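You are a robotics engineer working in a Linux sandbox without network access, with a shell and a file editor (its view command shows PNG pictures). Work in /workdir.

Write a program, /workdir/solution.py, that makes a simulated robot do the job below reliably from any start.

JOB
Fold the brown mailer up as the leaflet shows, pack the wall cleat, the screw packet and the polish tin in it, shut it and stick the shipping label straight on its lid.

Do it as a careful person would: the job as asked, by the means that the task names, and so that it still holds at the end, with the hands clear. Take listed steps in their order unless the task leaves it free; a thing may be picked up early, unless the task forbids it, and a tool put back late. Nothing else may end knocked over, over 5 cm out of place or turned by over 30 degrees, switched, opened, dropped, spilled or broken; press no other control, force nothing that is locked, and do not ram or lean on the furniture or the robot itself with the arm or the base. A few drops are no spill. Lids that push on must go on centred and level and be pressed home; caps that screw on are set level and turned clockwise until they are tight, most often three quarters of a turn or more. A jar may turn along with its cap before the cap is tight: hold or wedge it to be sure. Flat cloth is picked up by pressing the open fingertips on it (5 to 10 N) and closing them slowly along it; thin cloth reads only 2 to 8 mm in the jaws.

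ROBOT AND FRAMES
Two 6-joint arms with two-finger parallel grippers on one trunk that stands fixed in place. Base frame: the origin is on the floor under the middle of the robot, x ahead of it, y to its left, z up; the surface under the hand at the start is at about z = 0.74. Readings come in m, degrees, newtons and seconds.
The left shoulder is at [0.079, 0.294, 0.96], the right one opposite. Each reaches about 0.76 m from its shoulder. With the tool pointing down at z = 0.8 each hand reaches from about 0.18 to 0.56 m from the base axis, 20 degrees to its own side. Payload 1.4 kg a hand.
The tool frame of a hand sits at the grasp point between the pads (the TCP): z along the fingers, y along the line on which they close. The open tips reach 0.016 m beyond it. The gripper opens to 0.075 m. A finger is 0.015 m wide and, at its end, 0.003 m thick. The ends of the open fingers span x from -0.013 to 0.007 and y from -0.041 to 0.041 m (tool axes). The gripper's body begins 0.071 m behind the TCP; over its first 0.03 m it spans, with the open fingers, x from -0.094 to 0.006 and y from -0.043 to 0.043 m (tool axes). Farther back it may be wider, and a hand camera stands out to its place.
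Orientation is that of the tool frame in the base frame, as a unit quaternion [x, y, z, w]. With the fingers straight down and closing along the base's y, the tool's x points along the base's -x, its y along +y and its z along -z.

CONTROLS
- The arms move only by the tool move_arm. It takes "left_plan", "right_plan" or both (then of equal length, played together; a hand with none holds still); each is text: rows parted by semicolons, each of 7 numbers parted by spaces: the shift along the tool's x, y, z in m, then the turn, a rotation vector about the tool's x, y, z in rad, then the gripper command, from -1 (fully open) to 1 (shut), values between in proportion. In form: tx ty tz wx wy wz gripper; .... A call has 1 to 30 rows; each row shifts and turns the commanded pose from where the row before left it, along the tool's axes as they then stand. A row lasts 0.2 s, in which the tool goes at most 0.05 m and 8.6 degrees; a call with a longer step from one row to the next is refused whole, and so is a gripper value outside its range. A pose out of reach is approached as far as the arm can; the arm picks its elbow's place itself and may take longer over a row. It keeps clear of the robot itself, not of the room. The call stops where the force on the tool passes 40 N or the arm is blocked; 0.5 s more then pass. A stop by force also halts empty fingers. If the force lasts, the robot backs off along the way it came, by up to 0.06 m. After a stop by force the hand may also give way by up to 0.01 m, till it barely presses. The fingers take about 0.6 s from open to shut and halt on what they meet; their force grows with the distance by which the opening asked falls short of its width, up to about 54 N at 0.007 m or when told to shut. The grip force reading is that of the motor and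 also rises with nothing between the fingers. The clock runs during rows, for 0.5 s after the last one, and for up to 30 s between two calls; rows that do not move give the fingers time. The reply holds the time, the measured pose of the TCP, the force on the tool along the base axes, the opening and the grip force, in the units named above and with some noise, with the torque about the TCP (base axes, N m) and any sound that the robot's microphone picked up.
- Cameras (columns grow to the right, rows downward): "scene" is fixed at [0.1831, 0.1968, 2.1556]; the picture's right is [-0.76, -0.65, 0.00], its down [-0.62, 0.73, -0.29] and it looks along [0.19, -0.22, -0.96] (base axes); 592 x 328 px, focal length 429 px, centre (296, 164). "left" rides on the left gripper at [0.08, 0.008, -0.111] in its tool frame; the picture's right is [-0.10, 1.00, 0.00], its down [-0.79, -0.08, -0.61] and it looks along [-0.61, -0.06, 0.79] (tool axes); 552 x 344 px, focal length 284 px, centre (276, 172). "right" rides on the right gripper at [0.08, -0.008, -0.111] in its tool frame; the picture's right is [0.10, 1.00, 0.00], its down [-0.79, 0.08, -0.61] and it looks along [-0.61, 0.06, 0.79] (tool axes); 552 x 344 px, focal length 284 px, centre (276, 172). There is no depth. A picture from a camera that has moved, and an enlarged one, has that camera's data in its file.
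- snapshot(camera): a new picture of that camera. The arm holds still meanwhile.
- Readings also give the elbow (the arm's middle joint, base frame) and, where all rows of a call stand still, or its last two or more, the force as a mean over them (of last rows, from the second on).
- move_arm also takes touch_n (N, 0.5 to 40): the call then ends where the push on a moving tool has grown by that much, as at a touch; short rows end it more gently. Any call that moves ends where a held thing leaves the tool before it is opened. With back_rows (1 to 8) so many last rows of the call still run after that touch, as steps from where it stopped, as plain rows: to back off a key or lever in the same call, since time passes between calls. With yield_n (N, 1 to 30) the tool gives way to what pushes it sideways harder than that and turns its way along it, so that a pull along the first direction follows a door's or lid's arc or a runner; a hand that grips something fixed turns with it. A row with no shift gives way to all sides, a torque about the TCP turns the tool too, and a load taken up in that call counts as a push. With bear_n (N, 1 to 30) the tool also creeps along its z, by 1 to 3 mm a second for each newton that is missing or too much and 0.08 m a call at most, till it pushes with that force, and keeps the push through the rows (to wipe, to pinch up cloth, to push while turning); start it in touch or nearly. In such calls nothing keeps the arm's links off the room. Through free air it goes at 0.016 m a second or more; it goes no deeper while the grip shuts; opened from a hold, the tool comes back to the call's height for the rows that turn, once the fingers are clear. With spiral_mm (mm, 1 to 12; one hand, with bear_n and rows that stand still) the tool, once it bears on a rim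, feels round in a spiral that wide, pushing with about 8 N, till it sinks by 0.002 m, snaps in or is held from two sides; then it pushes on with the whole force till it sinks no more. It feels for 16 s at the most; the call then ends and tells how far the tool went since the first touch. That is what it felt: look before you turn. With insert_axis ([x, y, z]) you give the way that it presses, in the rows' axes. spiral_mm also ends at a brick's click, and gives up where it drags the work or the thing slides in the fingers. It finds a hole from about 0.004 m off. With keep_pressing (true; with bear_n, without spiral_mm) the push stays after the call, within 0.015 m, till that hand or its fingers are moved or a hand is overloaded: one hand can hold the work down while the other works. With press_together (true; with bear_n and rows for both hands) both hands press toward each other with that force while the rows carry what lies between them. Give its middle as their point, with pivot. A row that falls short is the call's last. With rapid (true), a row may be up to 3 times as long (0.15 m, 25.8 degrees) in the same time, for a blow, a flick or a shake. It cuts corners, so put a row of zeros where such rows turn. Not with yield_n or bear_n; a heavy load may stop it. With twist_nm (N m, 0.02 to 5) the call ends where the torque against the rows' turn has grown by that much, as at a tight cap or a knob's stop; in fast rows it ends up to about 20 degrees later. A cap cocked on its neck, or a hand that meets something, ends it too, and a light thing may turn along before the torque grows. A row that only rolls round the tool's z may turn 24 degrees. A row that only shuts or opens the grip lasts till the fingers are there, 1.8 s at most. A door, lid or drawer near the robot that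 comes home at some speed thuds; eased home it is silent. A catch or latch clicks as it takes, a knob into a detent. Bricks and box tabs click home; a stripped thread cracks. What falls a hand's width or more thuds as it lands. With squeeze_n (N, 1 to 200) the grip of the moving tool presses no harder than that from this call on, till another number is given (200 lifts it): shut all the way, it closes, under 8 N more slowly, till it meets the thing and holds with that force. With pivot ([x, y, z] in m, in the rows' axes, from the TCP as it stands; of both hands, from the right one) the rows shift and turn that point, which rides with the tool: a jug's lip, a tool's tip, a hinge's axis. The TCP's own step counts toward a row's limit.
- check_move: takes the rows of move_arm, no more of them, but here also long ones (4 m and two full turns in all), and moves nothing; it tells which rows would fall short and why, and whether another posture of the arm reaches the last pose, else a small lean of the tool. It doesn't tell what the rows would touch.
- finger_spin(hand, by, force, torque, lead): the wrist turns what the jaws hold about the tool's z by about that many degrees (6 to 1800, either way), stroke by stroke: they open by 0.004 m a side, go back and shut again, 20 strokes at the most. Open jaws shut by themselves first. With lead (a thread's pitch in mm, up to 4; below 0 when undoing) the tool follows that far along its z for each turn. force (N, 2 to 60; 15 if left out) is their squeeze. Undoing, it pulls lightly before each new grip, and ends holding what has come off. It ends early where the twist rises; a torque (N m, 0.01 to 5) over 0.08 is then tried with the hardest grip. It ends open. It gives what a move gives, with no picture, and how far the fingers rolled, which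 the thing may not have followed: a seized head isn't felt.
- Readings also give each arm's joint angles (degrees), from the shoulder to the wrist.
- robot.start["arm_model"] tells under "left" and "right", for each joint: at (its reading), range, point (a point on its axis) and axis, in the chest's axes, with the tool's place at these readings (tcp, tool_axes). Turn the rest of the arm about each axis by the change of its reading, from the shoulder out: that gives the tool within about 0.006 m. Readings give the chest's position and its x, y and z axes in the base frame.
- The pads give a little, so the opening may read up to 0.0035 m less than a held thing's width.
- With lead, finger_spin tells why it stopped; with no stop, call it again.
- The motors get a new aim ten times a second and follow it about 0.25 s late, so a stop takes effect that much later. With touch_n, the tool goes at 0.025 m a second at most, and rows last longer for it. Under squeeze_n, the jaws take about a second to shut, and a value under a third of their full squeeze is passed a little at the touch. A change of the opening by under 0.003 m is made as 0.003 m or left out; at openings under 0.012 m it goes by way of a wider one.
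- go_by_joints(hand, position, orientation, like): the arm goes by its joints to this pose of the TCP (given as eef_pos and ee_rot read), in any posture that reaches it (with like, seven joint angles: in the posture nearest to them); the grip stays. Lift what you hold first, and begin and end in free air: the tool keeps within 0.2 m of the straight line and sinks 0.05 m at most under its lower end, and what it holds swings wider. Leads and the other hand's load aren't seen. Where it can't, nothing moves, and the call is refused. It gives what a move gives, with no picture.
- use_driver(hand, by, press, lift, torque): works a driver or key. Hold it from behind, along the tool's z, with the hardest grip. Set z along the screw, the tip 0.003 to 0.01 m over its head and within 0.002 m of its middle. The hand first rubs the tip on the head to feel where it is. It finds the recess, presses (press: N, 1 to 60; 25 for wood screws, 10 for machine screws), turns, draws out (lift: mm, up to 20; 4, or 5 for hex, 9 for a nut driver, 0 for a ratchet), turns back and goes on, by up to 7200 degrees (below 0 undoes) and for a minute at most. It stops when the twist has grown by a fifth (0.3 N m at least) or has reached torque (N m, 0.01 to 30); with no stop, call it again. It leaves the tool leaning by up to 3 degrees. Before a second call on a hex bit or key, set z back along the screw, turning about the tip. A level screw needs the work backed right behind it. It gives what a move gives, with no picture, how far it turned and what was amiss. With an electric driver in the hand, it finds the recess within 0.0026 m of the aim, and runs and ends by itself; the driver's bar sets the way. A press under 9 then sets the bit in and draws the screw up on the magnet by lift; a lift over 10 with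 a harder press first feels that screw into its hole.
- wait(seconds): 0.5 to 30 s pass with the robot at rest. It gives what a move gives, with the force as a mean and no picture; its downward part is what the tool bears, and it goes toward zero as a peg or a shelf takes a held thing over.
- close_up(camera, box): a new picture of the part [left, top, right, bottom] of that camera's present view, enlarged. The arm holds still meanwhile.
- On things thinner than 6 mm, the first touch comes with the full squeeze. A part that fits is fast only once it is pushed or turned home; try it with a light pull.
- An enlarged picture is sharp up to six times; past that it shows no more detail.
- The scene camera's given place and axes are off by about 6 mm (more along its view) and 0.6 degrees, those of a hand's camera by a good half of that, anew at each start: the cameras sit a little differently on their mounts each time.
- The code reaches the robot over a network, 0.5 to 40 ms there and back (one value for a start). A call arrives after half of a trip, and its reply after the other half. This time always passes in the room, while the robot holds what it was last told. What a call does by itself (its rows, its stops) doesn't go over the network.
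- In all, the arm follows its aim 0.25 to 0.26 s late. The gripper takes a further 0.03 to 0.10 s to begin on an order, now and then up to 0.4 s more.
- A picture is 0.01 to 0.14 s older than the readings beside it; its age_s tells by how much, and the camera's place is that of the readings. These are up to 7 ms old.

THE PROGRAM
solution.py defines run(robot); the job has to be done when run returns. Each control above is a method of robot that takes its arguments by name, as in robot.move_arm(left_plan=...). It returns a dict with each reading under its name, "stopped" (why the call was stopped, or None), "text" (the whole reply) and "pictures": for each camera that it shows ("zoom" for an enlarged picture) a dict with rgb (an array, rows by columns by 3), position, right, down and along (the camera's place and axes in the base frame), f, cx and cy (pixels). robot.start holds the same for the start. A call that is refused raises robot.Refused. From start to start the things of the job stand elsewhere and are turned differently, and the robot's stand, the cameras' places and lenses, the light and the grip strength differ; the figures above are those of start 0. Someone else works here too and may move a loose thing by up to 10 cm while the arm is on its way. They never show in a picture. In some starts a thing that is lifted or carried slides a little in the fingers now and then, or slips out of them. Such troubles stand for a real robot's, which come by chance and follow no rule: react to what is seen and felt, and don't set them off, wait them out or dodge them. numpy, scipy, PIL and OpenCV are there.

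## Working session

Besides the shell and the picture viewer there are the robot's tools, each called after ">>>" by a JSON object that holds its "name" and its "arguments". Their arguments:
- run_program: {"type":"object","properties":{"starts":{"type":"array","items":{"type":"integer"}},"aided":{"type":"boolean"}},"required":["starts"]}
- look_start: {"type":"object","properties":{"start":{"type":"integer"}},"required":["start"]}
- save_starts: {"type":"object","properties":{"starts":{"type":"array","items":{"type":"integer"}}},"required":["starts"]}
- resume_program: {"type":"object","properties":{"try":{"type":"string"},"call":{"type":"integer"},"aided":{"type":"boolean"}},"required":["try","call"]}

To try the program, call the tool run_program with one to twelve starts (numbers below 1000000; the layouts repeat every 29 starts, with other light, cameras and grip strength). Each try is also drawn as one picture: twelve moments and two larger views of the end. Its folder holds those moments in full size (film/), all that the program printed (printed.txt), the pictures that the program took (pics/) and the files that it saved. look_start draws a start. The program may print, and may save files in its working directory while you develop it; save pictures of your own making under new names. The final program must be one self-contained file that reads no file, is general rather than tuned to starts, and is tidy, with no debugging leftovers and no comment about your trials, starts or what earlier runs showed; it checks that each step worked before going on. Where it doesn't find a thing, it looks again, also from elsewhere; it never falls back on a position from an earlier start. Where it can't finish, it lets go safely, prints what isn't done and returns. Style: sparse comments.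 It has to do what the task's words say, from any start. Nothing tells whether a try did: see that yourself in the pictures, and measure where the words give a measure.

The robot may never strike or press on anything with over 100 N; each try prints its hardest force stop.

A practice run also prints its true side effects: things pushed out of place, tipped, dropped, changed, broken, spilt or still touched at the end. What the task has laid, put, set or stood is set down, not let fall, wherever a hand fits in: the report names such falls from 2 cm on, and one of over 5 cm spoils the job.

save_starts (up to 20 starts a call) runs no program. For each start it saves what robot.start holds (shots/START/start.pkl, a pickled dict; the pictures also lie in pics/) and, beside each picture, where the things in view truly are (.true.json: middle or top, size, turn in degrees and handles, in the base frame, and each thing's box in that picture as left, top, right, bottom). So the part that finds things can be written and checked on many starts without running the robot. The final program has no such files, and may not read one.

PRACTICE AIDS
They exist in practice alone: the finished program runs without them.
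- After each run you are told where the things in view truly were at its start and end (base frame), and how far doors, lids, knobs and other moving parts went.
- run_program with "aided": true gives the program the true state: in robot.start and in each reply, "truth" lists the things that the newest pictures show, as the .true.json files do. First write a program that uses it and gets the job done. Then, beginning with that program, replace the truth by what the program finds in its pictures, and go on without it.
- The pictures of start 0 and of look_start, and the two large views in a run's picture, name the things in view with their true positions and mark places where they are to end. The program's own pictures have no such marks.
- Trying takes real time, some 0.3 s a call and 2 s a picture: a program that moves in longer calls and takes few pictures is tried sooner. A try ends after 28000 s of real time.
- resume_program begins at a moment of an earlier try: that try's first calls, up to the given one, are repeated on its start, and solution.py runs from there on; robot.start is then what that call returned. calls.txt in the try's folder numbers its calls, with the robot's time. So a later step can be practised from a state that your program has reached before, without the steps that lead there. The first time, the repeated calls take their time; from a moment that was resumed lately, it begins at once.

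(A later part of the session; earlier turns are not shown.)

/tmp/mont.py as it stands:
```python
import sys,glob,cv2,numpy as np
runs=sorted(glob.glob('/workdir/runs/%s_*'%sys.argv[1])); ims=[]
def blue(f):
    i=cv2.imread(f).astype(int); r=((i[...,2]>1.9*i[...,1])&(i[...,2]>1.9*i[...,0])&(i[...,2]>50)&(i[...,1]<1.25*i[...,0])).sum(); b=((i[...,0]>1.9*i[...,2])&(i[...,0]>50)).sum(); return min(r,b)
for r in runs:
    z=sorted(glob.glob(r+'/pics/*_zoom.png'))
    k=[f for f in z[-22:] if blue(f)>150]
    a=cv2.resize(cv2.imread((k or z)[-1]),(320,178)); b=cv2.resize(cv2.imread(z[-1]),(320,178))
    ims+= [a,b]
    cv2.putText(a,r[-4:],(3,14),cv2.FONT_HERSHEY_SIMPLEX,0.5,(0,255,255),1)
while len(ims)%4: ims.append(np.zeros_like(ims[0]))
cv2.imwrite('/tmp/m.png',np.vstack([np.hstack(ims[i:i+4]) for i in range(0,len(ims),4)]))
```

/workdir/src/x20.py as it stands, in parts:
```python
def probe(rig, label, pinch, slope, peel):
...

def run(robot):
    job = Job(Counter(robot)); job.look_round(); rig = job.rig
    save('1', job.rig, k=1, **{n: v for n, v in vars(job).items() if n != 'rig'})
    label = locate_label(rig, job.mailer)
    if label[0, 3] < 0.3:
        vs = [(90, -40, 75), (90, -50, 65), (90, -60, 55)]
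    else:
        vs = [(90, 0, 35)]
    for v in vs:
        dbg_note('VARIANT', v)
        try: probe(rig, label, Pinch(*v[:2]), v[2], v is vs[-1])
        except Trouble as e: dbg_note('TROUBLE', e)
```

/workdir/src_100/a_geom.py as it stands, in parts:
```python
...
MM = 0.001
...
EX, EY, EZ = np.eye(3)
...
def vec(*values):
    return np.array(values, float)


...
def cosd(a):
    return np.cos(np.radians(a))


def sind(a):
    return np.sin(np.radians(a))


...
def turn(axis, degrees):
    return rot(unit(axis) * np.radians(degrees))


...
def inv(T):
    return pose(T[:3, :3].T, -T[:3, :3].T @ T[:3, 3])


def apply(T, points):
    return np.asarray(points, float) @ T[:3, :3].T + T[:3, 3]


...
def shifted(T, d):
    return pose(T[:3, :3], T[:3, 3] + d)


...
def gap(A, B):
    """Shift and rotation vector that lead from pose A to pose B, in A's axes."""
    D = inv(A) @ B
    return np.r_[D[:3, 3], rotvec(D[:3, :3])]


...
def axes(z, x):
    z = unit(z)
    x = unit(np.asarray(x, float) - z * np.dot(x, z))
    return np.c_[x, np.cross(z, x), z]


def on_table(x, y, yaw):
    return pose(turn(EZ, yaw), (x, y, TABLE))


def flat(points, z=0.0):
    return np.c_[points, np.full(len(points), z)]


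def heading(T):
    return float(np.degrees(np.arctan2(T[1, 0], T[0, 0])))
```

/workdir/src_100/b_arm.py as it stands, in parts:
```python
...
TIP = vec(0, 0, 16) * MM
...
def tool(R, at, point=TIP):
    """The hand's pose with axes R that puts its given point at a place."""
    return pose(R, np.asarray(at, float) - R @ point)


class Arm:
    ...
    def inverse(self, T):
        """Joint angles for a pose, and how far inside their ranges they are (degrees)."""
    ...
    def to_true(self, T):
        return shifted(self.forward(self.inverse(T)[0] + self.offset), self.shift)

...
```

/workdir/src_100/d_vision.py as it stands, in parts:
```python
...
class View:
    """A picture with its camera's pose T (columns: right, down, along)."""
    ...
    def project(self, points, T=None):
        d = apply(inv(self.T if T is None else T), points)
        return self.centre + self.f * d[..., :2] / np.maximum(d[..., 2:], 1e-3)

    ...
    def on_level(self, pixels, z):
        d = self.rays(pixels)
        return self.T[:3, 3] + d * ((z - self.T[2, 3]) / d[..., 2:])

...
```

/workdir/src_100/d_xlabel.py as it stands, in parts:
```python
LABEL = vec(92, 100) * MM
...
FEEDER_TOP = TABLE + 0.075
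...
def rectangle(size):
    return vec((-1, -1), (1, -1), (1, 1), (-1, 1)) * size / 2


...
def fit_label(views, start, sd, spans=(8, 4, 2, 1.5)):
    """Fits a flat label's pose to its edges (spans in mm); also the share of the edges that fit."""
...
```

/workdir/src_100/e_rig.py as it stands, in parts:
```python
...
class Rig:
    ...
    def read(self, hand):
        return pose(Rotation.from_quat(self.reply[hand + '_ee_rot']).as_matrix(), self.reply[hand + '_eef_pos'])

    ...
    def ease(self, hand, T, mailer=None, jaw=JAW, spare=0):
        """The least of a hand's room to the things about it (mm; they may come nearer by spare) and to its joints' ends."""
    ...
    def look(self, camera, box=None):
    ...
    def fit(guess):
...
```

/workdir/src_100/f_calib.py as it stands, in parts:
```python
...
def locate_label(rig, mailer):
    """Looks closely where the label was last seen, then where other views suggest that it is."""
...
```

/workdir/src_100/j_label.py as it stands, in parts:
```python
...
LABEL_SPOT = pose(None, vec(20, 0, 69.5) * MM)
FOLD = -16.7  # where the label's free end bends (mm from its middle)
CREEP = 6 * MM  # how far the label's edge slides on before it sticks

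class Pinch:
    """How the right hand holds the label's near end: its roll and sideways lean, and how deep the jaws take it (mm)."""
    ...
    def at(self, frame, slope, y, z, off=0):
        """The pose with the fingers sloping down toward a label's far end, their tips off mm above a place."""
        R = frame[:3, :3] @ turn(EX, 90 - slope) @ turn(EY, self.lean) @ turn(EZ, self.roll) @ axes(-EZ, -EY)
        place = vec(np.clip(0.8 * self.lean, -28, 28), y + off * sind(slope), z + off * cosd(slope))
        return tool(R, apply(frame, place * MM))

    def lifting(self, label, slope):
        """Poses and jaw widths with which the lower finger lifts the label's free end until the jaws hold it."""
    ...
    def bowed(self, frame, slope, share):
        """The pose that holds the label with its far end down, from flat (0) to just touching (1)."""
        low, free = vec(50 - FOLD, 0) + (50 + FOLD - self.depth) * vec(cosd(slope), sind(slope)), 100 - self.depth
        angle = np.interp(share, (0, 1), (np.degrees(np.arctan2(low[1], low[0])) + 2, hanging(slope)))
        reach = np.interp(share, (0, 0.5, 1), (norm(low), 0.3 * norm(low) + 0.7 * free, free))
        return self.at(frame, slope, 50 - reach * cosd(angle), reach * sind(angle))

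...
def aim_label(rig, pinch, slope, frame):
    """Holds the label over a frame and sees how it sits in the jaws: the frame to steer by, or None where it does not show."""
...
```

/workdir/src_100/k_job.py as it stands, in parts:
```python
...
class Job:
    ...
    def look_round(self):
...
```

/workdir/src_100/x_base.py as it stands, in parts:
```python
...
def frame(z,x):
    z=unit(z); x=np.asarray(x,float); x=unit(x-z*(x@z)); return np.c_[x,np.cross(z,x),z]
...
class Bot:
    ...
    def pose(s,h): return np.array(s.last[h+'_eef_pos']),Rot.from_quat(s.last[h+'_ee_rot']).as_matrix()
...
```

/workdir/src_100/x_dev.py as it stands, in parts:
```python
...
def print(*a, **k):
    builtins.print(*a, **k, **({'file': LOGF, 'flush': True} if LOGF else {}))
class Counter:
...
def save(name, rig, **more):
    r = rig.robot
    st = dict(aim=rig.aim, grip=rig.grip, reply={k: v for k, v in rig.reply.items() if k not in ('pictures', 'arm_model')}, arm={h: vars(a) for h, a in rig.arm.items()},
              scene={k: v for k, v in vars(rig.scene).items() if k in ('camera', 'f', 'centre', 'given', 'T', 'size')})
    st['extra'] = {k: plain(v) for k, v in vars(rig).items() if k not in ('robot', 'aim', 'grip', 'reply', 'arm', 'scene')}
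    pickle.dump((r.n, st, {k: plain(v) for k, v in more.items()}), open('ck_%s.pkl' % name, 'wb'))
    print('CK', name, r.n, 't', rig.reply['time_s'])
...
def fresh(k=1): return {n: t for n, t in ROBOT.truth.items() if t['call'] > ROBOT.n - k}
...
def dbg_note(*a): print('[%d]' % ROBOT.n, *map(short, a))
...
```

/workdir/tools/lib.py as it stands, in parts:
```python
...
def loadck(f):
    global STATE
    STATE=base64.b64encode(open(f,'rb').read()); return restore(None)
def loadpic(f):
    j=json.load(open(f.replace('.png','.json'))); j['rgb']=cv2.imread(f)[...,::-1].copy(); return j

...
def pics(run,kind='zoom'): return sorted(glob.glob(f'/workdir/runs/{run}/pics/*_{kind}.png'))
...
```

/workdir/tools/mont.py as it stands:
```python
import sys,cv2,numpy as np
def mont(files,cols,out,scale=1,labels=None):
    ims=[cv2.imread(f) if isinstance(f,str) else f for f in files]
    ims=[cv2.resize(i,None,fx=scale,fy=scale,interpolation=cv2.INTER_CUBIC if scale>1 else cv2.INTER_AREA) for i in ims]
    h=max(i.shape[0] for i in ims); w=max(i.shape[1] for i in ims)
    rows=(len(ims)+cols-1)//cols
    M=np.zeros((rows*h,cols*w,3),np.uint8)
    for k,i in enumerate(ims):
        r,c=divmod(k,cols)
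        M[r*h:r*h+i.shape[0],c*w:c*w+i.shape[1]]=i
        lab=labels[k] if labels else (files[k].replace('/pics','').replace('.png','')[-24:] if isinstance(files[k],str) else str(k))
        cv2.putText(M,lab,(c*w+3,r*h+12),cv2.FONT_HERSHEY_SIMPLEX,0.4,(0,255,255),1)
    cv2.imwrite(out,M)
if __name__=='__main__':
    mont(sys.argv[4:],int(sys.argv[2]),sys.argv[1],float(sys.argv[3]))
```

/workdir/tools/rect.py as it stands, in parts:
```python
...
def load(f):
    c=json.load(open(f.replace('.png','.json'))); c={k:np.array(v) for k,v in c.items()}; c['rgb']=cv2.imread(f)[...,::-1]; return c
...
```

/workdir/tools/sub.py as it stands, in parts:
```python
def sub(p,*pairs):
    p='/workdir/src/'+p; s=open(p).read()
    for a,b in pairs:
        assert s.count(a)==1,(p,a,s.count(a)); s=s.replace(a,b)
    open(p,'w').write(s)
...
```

View /tmp/a.png

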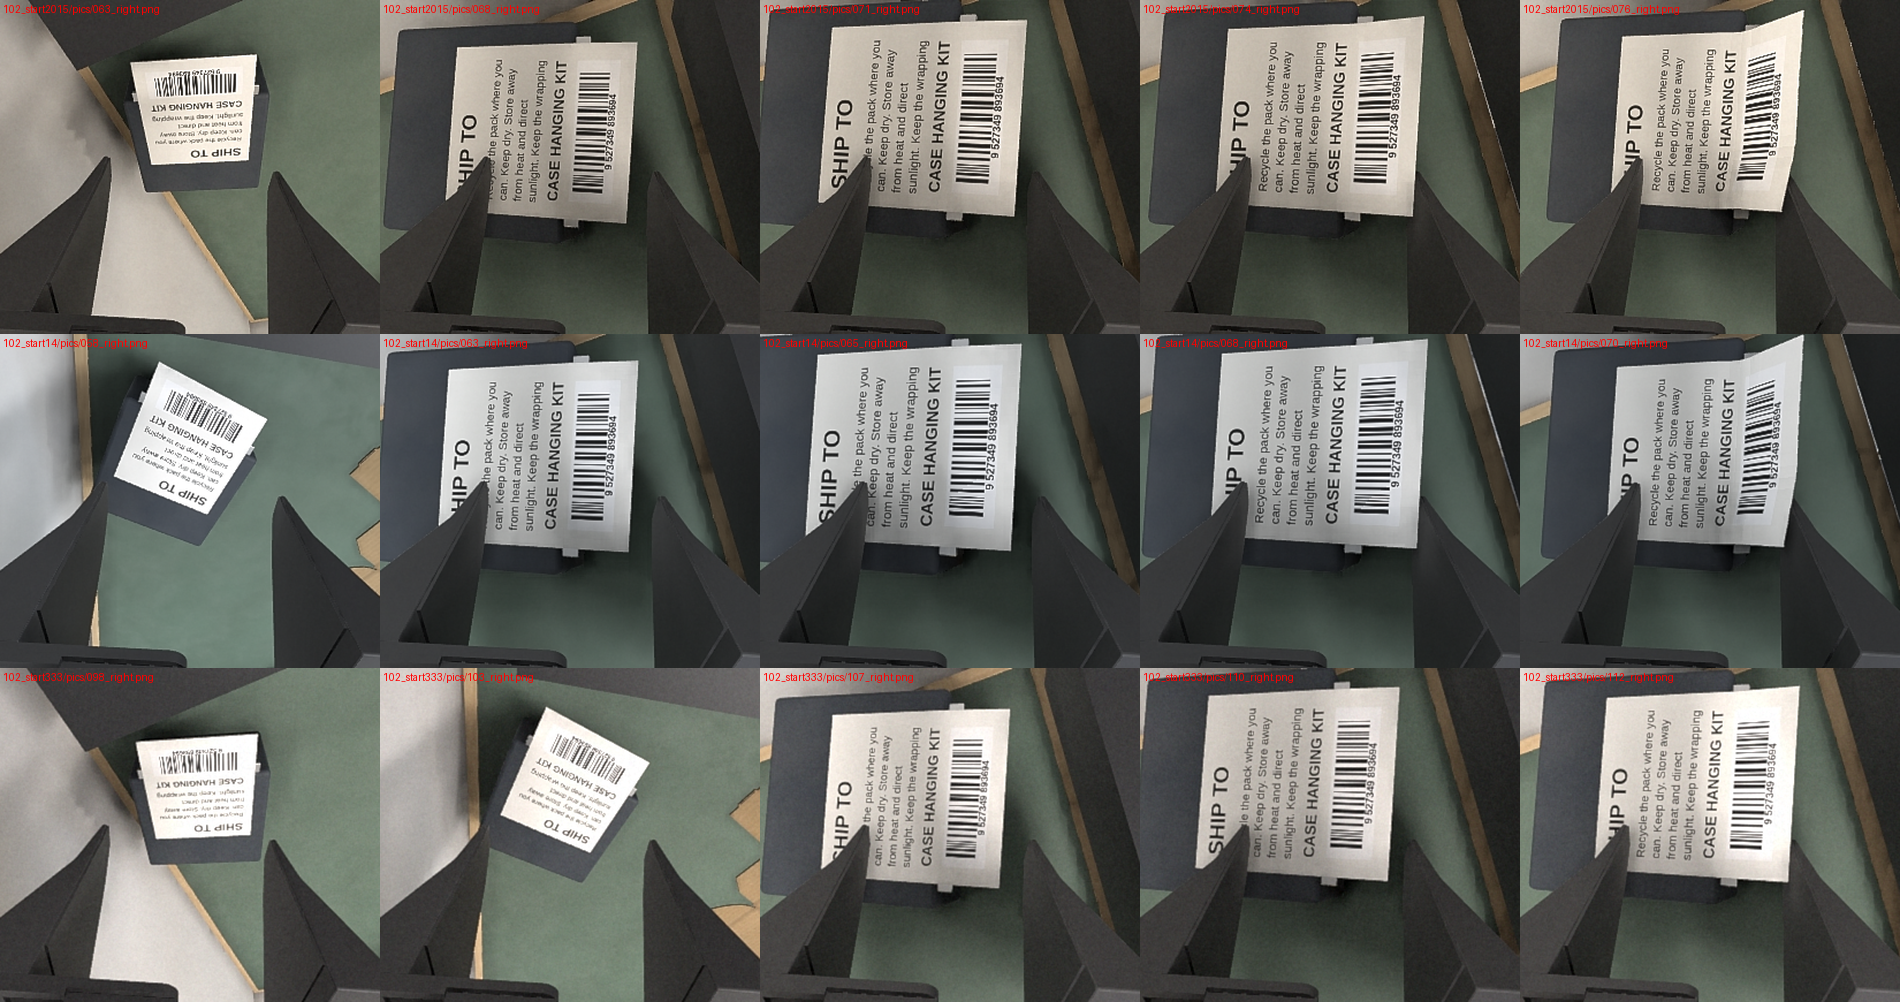

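```bash
cd /workdir && cat > /tmp/m2.py <<'E'
import glob,os,sys
from PIL import Image, ImageDraw
def mm(fs,out,cols=4,crop=None,w=480,h=300):
    im=Image.new('RGB',(cols*w,((len(fs)+cols-1)//cols)*h))
    for i,f in enumerate(fs):
        a=Image.open(f).convert('RGB')
        if crop: a=a.crop(crop)
        a=a.resize((w,h),Image.LANCZOS); ImageDraw.Draw(a).text((3,3),f[5:].replace('pics/',''),fill=(255,0,0)); im.paste(a,((i%cols)*w,(i//cols)*h))
    im.save(out)
def after(run,lo,n,kind='right'): return [f for f in sorted(glob.glob(f'runs/{run}/pics/*_{kind}.png')) if lo<=int(os.path.basename(f)[:3])][:n]
E
python3 - <<'E'
exec(open('/tmp/m2.py').read())
fs=after('102_start2015',78,2)+after('102_start14',71,2)+after('102_start333',115,2)+after('102_start2015',95,3)+after('102_start14',88,3)
mm(fs,'/tmp/a.png',4,(150,30,400,280),420,420)
E
```

```text
(no output)
```

View /tmp/a.png

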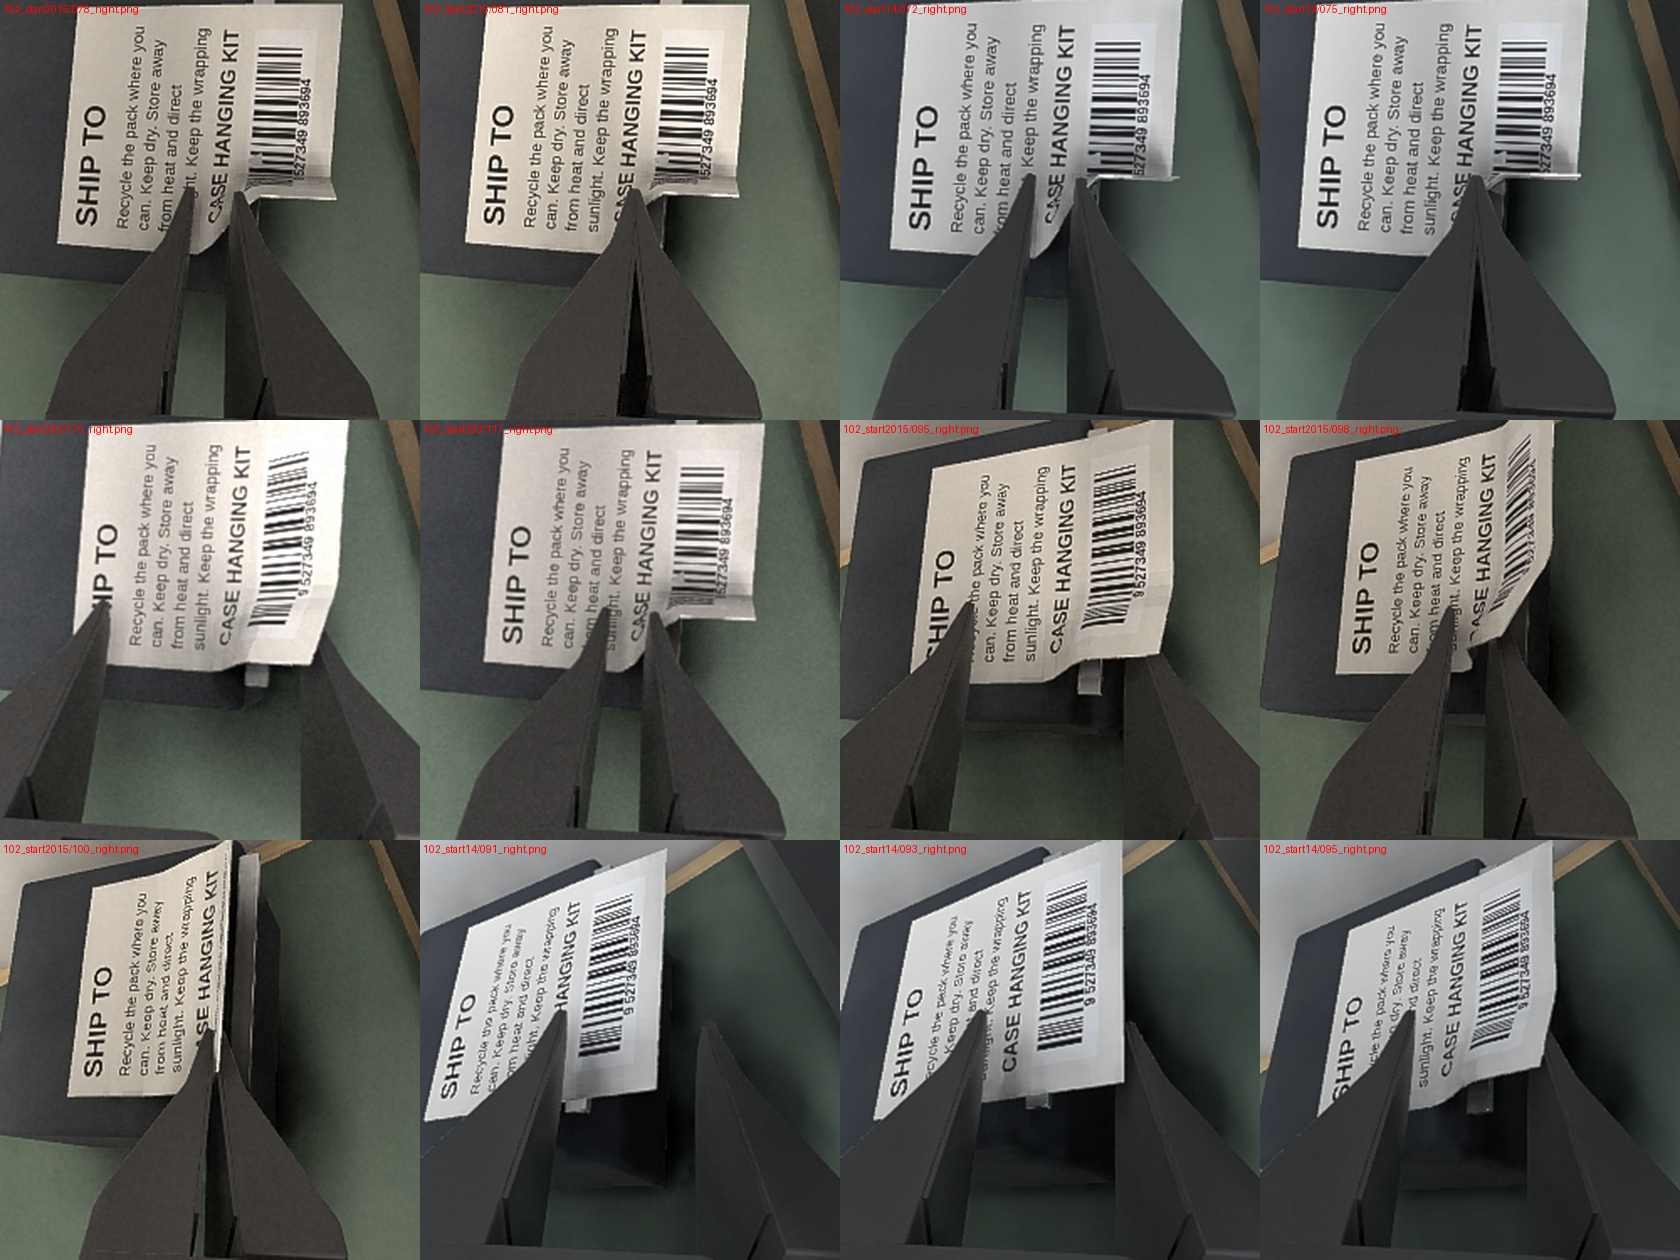

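```bash
cd /workdir && cat > /tmp/t2.py <<'E'
import sys; sys.path.insert(0,'/workdir/tools')
from lib import *
rig,st=loadck('/workdir/runs/102_start2018/ck_1.pkl')
def hv(f,cam='right'):
    view=View(loadpic(f),rig.gain[cam]); arm=rig.arm[cam]
    view.read=view.given@inv(arm.camera); view.hand=arm.to_true(view.read); view.T=view.hand@arm.camera@arm.mount; return view
def onf(view,spot):
    sd=vec(0.015, 0.015, 0.002, 0.008, 0.008, 0.15)
    label, share = max((fit_label([view], pose(turn(EZ, yaw), spot), sd, (20, 12, 6, 3, 2)) for yaw in range(-130, -49, 16)),key=lambda fit: fit[1])
    return pose(turn(EZ, heading(label)), view.on_level(view.project(label[:3, 3]), FEEDER_TOP)), share
ims=[]
for run,a,b in (('101_start2018',549,553),('102_start2018',)+tuple(int(os.path.basename(f)[:3]) for f in pics('102_start2018','right')[-13:-11][:2])):
    print(run,a,b,[os.path.basename(f)[:3] for f in pics(run,'right')][-14:] if '102' in run else '')
    v=hv(f'/workdir/runs/{run}/pics/{a:03d}_right.png'); label,share=onf(v,rig.bench.label[:3,3]); print(label[:3,3]*1000,heading(label),share)
    v=hv(f'/workdir/runs/{run}/pics/{b:03d}_right.png')
    seen, share = fit_label([v], label, vec(0.004, 0.004, 0.002, 0.005, 0.005, 0.02), (7, 4, 2, 1.5))
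    print('close',share,gap(label,seen)[:3]*1000,np.degrees(gap(label,seen)[3:]), 'tip',apply(inv(label),apply(v.hand,TIP))*1000)
    im=np.ascontiguousarray(v.rgb.clip(0,255).astype(np.uint8)[...,::-1])
    for T,c in ((label,(0,0,255)),(seen,(0,255,0))): cv2.polylines(im,[np.round(v.project(apply(T,flat(rectangle(LABEL))))*16).astype(np.int32)],True,c,1,cv2.LINE_AA,4)
    ims.append(im)
ims+= [cv2.imread('/workdir/runs/101_start2018/pics/%d_right.png'%k) for k in (574,582)]
cv2.imwrite('/tmp/a.png',cv2.resize(np.vstack([np.hstack(ims[:2]),np.hstack(ims[2:])]),None,fx=1.6,fy=1.6,interpolation=cv2.INTER_CUBIC))
E
python3 /tmp/t2.py; sed -n 545,570p runs/101_start2018/calls.txt | tr '\n' ';'
cat > /tmp/t1.py <<'E'
import sys; sys.path.insert(0,'/workdir/tools')
from lib import *
def at(self, frame, slope, y, z, off=0):
    R = frame[:3, :3] @ turn(EX, 90 - slope) @ turn(EY, self.lean) @ turn(EZ, self.roll) @ axes(-EZ, -EY)
    place = vec(X, y + off * sind(slope), z + off * cosd(slope))
    return tool(R, apply(frame, place * MM))
Pinch.at=at
for run,roll in (('099_start420',90),('096_start378',-90)):
    rig,st=loadck(f'/workdir/runs/{run}/ck_8.pkl'); label=rig.bench.label
    print(run,label[:3,3]*1000,heading(label))
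    room=lambda T,jaw,spare=0: rig.ease('right',T,None,jaw,spare)
    for X in (-28,-16,-6):
        print('X',X,'slopes',list(range(40,81,5)))
        for lean in range(-70,-10,10):
            row=[]
            for slope in range(40,81,5):
                p=Pinch(roll,lean)
                row.append(min(room(T,j,12) for T,j in p.lifting(label,slope)[::3]))
            if max(row)>-5: print('%4d'%lean,' '.join('%4.0f'%v for v in row))
E
python3 /tmp/t1.py
```

```text
101_start2018 549 553 
[ 446.8 -594.   815. ] -101.32280014613714 0.975
close 0.95 [-2.3  1.9  3.6] [ 0.7 -1.  -0.3] tip [  0.4 -49.7  19.9]
102_start2018 47 52 ['040', '047', '052', '058', '062', '064', '066', '069', '071', '073', '075', '078', '080', '082']
[ 447.2 -593.9  815. ] -101.4064918124193 1.0
close 1.0 [-0.6 -2.   2.6] [ 0.4 -0.4  0.1] tip [-18.9 -45.7 123.8]
545 939.8 s snapshot;546 944.6 s move_arm;547 945.7 s wait;548 945.7 s snapshot;549 947.8 s move_arm;550 949.0 s move_arm;551 950.0 s wait;552 950.0 s snapshot;553 951.4 s move_arm;554 952.4 s wait;555 952.4 s snapshot;556 957.6 s move_arm;557 959.1 s move_arm;558 960.1 s move_arm;559 960.1 s snapshot;560 961.1 s move_arm;561 962.0 s move_arm;562 962.9 s move_arm;563 966.2 s move_arm;564 968.5 s move_arm;565 970.0 s move_arm;566 973.4 s move_arm;567 974.7 s move_arm;568 974.7 s close_up;569 979.6 s move_arm;570 980.7 s move_arm;099_start420 [ 245.2 -390.4  815. ] -107.7207877925833
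X -28 slopes [40, 45, 50, 55, 60, 65, 70, 75, 80]
 -70  -16  -14  -13  -11  -10   -9   -8   -5   -2
 -60   -7   -0    6   12   15   15   16   16   17
 -50  -13  -10   -5    1    8   14   17   21   22
 -40  -23  -16   -9   -4    2    8   12   16   20
 -30  -25  -21  -17  -12   -5    2    7   11   16
 -20  -31  -24  -17  -11   -7   -3    2    7   14
X -16 slopes [40, 45, 50, 55, 60, 65, 70, 75, 80]
 -70  -16  -14  -12  -11  -10   -9   -8   -5   -1
 -60   -7   -0    4    9   12   12   12   13   13
 -50  -17  -13   -9   -3    4   11   14   17   20
 -40  -23  -17  -13   -8   -1    4    8   12   17
 -30  -28  -25  -21  -14   -8   -1    3    8   12
 -20  -31  -24  -18  -15  -11   -7   -2    5   11
X -6 slopes [40, 45, 50, 55, 60, 65, 70, 75, 80]
 -70  -15  -13  -12  -10   -9   -8   -7   -4   -1
 -60   -7   -3    1    6   11   12   12   12   12
 -50  -20  -16  -12   -6    1    7   11   14   15
 -40  -23  -20  -16  -11   -4    1    5    9   14
 -30  -31  -27  -21  -14   -8   -4   -0    4   10
 -20  -31  -24  -19  -15  -11   -7   -3    3    8
096_start378 [ 474.8 -405.4  815. ] -53.3759015861912
X -28 slopes [40, 45, 50, 55, 60, 65, 70, 75, 80]
 -70  -66  -46  -25   -4   16   19   18   21   24
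 -60  -23    2   22   23   24   24   25   25   25
 -50   22   22   23   23   24   25   25   26   25
 -40   10   14   19   24   25   25   26   26   26
 -30   -4   -0    4    9   15   19   24   27   27
 -20  -38  -30  -20   -8    3    7   12   16   21
X -16 slopes [40, 45, 50, 55, 60, 65, 70, 75, 80]
 -70  -59  -39  -20   -1   19   19   18   21   24
 -60  -15    8   22   23   24   24   25   25   25
 -50   17   21   23   23   24   25   25   26   25
 -40    1    5    9   15   19   24   26   26   26
 -30  -13  -10   -5   -0    5   10   15   20   25
 -20  -49  -40  -30  -19   -7   -2    2    7   11
X -6 slopes [40, 45, 50, 55, 60, 65, 70, 75, 80]
 -70  -52  -34  -16    3   19   19   18   21   24
 -60   -9   13   22   23   24   24   25   25   25
 -50    9   13   18   22   24   25   25   26   25
 -40   -7   -3    1    6   11   16   21   26   26
 -30  -21  -18  -13   -8   -3    2    7   12   17
 -20  -57  -49  -39  -28  -15  -10   -6   -2    3
```

View /tmp/a.png

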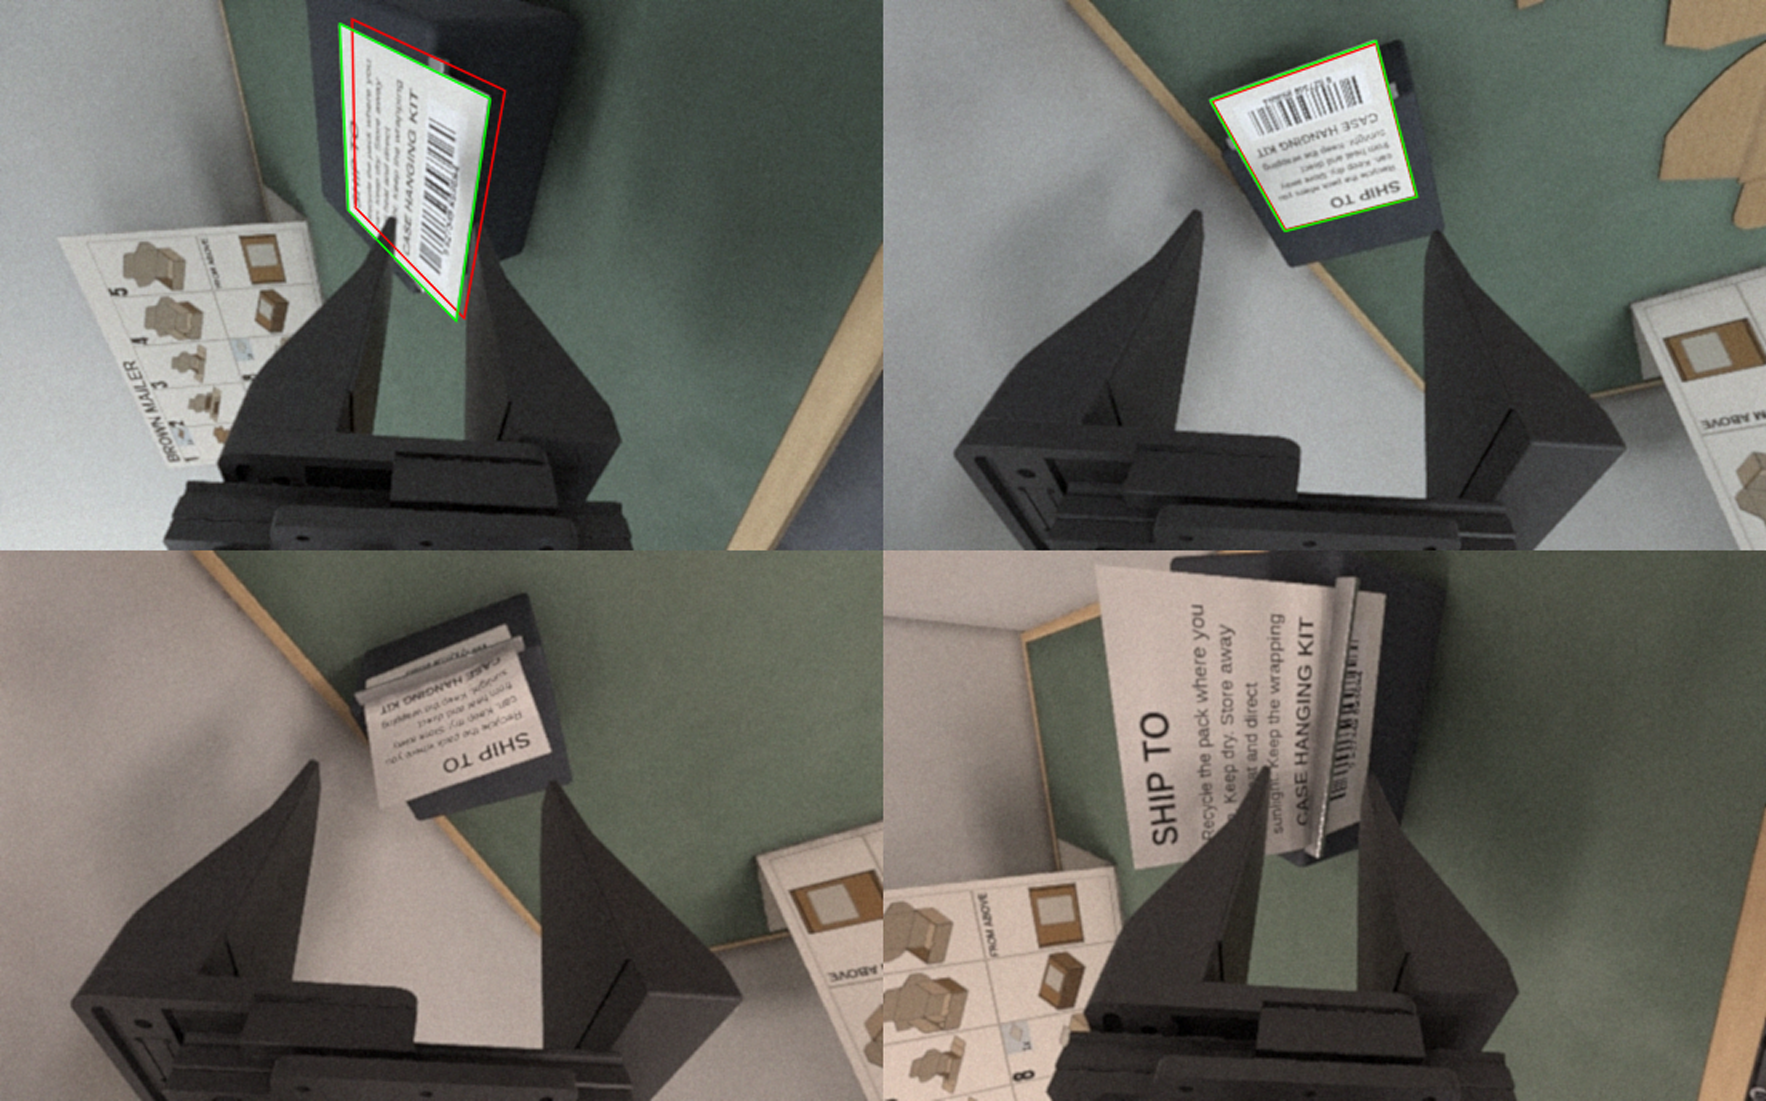

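```bash
cd /workdir && cat > /tmp/t1.py <<'E'
import sys; sys.path.insert(0,'/workdir/tools')
from lib import *
def at(self, frame, slope, y, z, off=0):
    R = frame[:3, :3] @ turn(EX, 90 - slope) @ turn(EY, self.lean) @ turn(EZ, self.roll) @ axes(-EZ, -EY)
    place = vec(X, y + off * sind(slope), z + off * cosd(slope))
    return tool(R, apply(frame, place * MM))
Pinch.at=at
X=-16
for run in ('102_start14','102_start2015','102_start333'):
    rig,st=loadck(f'/workdir/runs/{run}/ck_1.pkl'); label=rig.bench.label; arm=rig.arm['right']
    print(run,np.degrees(arm.offset),np.degrees(arm.limits).T)
    for lean,slope in ((-40,75),(-50,65),(-50,70),(-50,75),(-60,60)):
        p=Pinch(90,lean); L=p.lifting(label,slope); first=L[0][0]
        Ts=[shifted(first, EZ * 0.04 - first[:3, 2] * 0.04),shifted(first, EZ * 0.04),shifted(first,EZ*0.015),first,L[-1][0],p.bowed(label,slope,1),shifted(p.bowed(label,slope,1),EZ*.05)]
        print(lean,slope,'ease',vec(*[rig.ease('right',T,None,0.05,12) for T in Ts]),'joint',vec(*[arm.room(T) for T in Ts]),np.degrees(arm.inverse(Ts[0])[0]-arm.offset))
E
python3 /tmp/t1.py; python3 - <<'E'
import pickle
for s in (14,333):
    L=pickle.load(open(f'/workdir/runs/102_start{s}/log.pkl','rb'))
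    for n,aim,r,o in L:
        if 'out of reach' in r['text']: 
            i=r['text'].find('out of reach'); print(s,n,r['text'][max(0,i-60):i+400].replace('\n',' | '), r['right_joint angles'])
E
```

```text
102_start14 [-0.4  0.1  0.1  3.9 -0.7 -2.7] [[-148.  -88.    2.  -88.    2. -118.]
 [ 173.  118.  175.   88.  178.  118.]]
-40 75 ease [41.5 27.  23.  23.  24.4 75.7 71.4] joint [30.5 32.5 30.8 30.1 31.2 36.1 23.8] [ 30.8   7.6 135.9  57.5 125.9 -25.5]
-50 65 ease [28.2 15.7 13.5 12.7 20.6 61.6 67.6] joint [27.7 33.9 33.4 33.5 34.5 34.9 22.5] [ 38.2  20.5 134.5  60.3 131.8  -4.6]
-50 70 ease [36.  23.4 23.4 20.  25.1 69.8 61.5] joint [27.3 36.3 35.7 35.7 36.  32.5 20.5] [ 34.8  21.  132.2  60.7 130.8 -11.4]
-50 75 ease [42.2 29.2 27.9 20.  27.6 77.1 54.7] joint [25.6 37.4 37.4 37.3 37.7 29.9 18.2] [ 32.8  21.1 130.2  62.4 128.9 -16.6]
-60 60 ease [17.6 13.4 13.4 13.4 21.9 54.7 45.9] joint [21.2 32.2 37.5 38.6 36.8 26.5 15.3] [ 39.5  34.3 128.4  66.8 133.8   9.8]
102_start2015 [-0.2  0.2  0.2  3.7 -0.9 -2.6] [[-148.  -88.    2.  -88.    2. -118.]
 [ 173.  118.  175.   88.  178.  118.]]
-40 75 ease [41.5 27.7 23.8 23.2 25.2 76.4 72.1] joint [30.7 32.4 30.7 30.  31.  36.4 24. ] [ 29.8   7.3 136.   57.3 126.4 -26.3]
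-50 65 ease [29.2 16.5 14.4 13.7 21.6 62.4 68.8] joint [28.  33.7 33.2 33.3 34.3 35.3 22.9] [ 37.3  20.2 134.7  60.  132.4  -5.3]
-50 70 ease [37.  24.2 24.2 20.  25.9 70.6 62.5] joint [27.5 36.1 35.5 35.5 35.8 32.8 20.8] [ 33.9  20.7 132.4  60.5 131.3 -12.1]
-50 75 ease [42.4 30.  28.4 20.  27.6 77.1 55.5] joint [25.8 37.7 37.3 37.2 37.5 30.1 18.5] [ 31.9  20.8 130.4  62.2 129.5 -17.2]
-60 60 ease [18.5 14.2 14.2 14.2 21.9 54.7 47. ] joint [21.4 32.6 37.9 38.  36.2 26.9 15.7] [ 38.6  34.1 128.7  66.6 134.4   9.3]
102_start333 [-0.3  0.2  0.2  3.8 -0.8 -2.7] [[-148.  -88.    2.  -88.    2. -118.]
 [ 173.  118.  175.   88.  178.  118.]]
-40 75 ease [41.5 26.5 22.6 22.6 23.9 75.2 70.7] joint [30.2 32.6 31.  30.3 31.3 35.9 23.6] [ 30.9   7.6 135.7  57.8 125.9 -25.2]
-50 65 ease [27.9 15.3 13.1 12.4 20.3 61.2 66.7] joint [27.5 34.1 33.6 33.6 34.6 34.6 22.2] [ 38.3  20.5 134.3  60.5 131.7  -4.3]
-50 70 ease [35.6 23.  23.  20.  24.7 69.4 60.7] joint [27.1 36.4 35.8 35.8 36.1 32.2 20.2] [ 34.9  20.9 132.   60.9 130.7 -11.1]
-50 75 ease [42.  28.8 27.5 20.  27.6 77.1 53.9] joint [25.4 37.1 37.6 37.5 37.8 29.6 18. ] [ 32.9  21.1 130.1  62.6 128.9 -16.3]
-60 60 ease [17.2 13.  13.  13.  21.9 54.7 45. ] joint [20.9 32.  37.2 38.7 36.9 26.2 15. ] [ 39.6  34.3 128.3  67.1 133.6  10. ]
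14 68 30.8, -3.5] | right_elbow: [0.159, -0.2211, 1.202] | right hand out of reach, approached as far as the arm can: row 1 (row 1: the arm would meet the robot's body; short by 0.025 m and 1.0 degrees) | right joints allow a turn about the tool's z of: [0.0, -10.0] | chest position: [-0.0001, -0.0001, 0.96] | chest axes: [[1.0, 0.0, 0.0], [0.0, 1.0, 0.0], [0.0, 0.0, 1.0]] [38.5, 23.8, 0.0, 139.0, 53.0, 130.8, -3.5]
333 119 .1, -6.4] | right_elbow: [0.1849, -0.2101, 1.1881] | right hand out of reach, approached as far as the arm can: row 1 (row 1: the arm would meet the robot's body; short by 0.03 m and 0.0 degrees) | right joints allow a turn about the tool's z of: [70.0, 0.0] | chest position: [0.0, -0.0001, 0.96] | chest axes: [[1.0, 0.0, 0.0], [0.0, 1.0, 0.0], [0.0, 0.0, 1.0]] | stops so far: 1, the hardest at 40 N [35.9, 30.5, 0.0, 141.2, 42.3, 135.1, -6.4]
333 121 28.8, 18.9] | right_elbow: [0.1851, -0.179, 1.175] | right hand out of reach, approached as far as the arm can: row 2 (row 2: the arm would meet the robot's body; short by 0.014 m and 0.0 degrees) | right joints allow a turn about the tool's z of: [80.0, -10.0] | chest position: [0.0, -0.0, 0.96] | chest axes: [[1.0, 0.0, 0.0], [0.0, 1.0, -0.0001], [0.0, 0.0001, 1.0]] | stops so far: 1, the hardest at 40 N [44.0, 35.6, 0.0, 130.0, 60.1, 128.8, 18.9]
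```

```bash
cd /workdir && python3 - <<'E'
exec(open('/workdir/tools/sub.py').read())
sub('j_label.py',("np.clip(0.8 * self.lean, -28, 28)","np.clip(0.8 * self.lean, -SIDEWAYS, SIDEWAYS)"),
 ("CREEP = 6 * MM","SIDEWAYS = 16  # the fingertips keep this near the label's middle line, or only its corner folds up (mm)\nCREEP = 6 * MM"))
s=open('src/x20.py').read()
s=s[:s.index('def run')]+'''
def run(robot):
    global SIDEWAYS
    job = Job(Counter(robot)); job.look_round(); rig = job.rig
    save('1', job.rig, k=1, **{n: v for n, v in vars(job).items() if n != 'rig'})
    label = locate_label(rig, job.mailer)
    if label[0, 3] < 0.3:
        k = int(np.asarray(robot.start['pictures']['scene']['rgb'], int).sum()) % 3
        v, SIDEWAYS = [((90, -50, 70), 16), ((90, -50, 70), 6), ((90, -40, 75), 12)][k]
        place = on_table(0.43, 0, -70)
    else:
        v = (-90, -50, 45); place = on_table(0.43, 0, -50)
    dbg_note('VARIANT', v, SIDEWAYS)
    pinch = Pinch(*v[:2])
    probe(rig, label, pinch, v[2], True)
    frame = place @ LABEL_SPOT
    aim = aim_label(rig, pinch, 45, frame)
    rig.look('scene'); t = fresh().get('shipping label') or {}
    dbg_note('held', apply(inv(frame), vec(*t.get('centre', (0, 0, 0)))) * 1000, t.get('yaw'), heading(frame), t.get('tilt'), pinch.depth)
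'''
open('src/x20.py','w').write(s)
E
python3 tools/build.py src/x20.py
```

```text
(no output)
```

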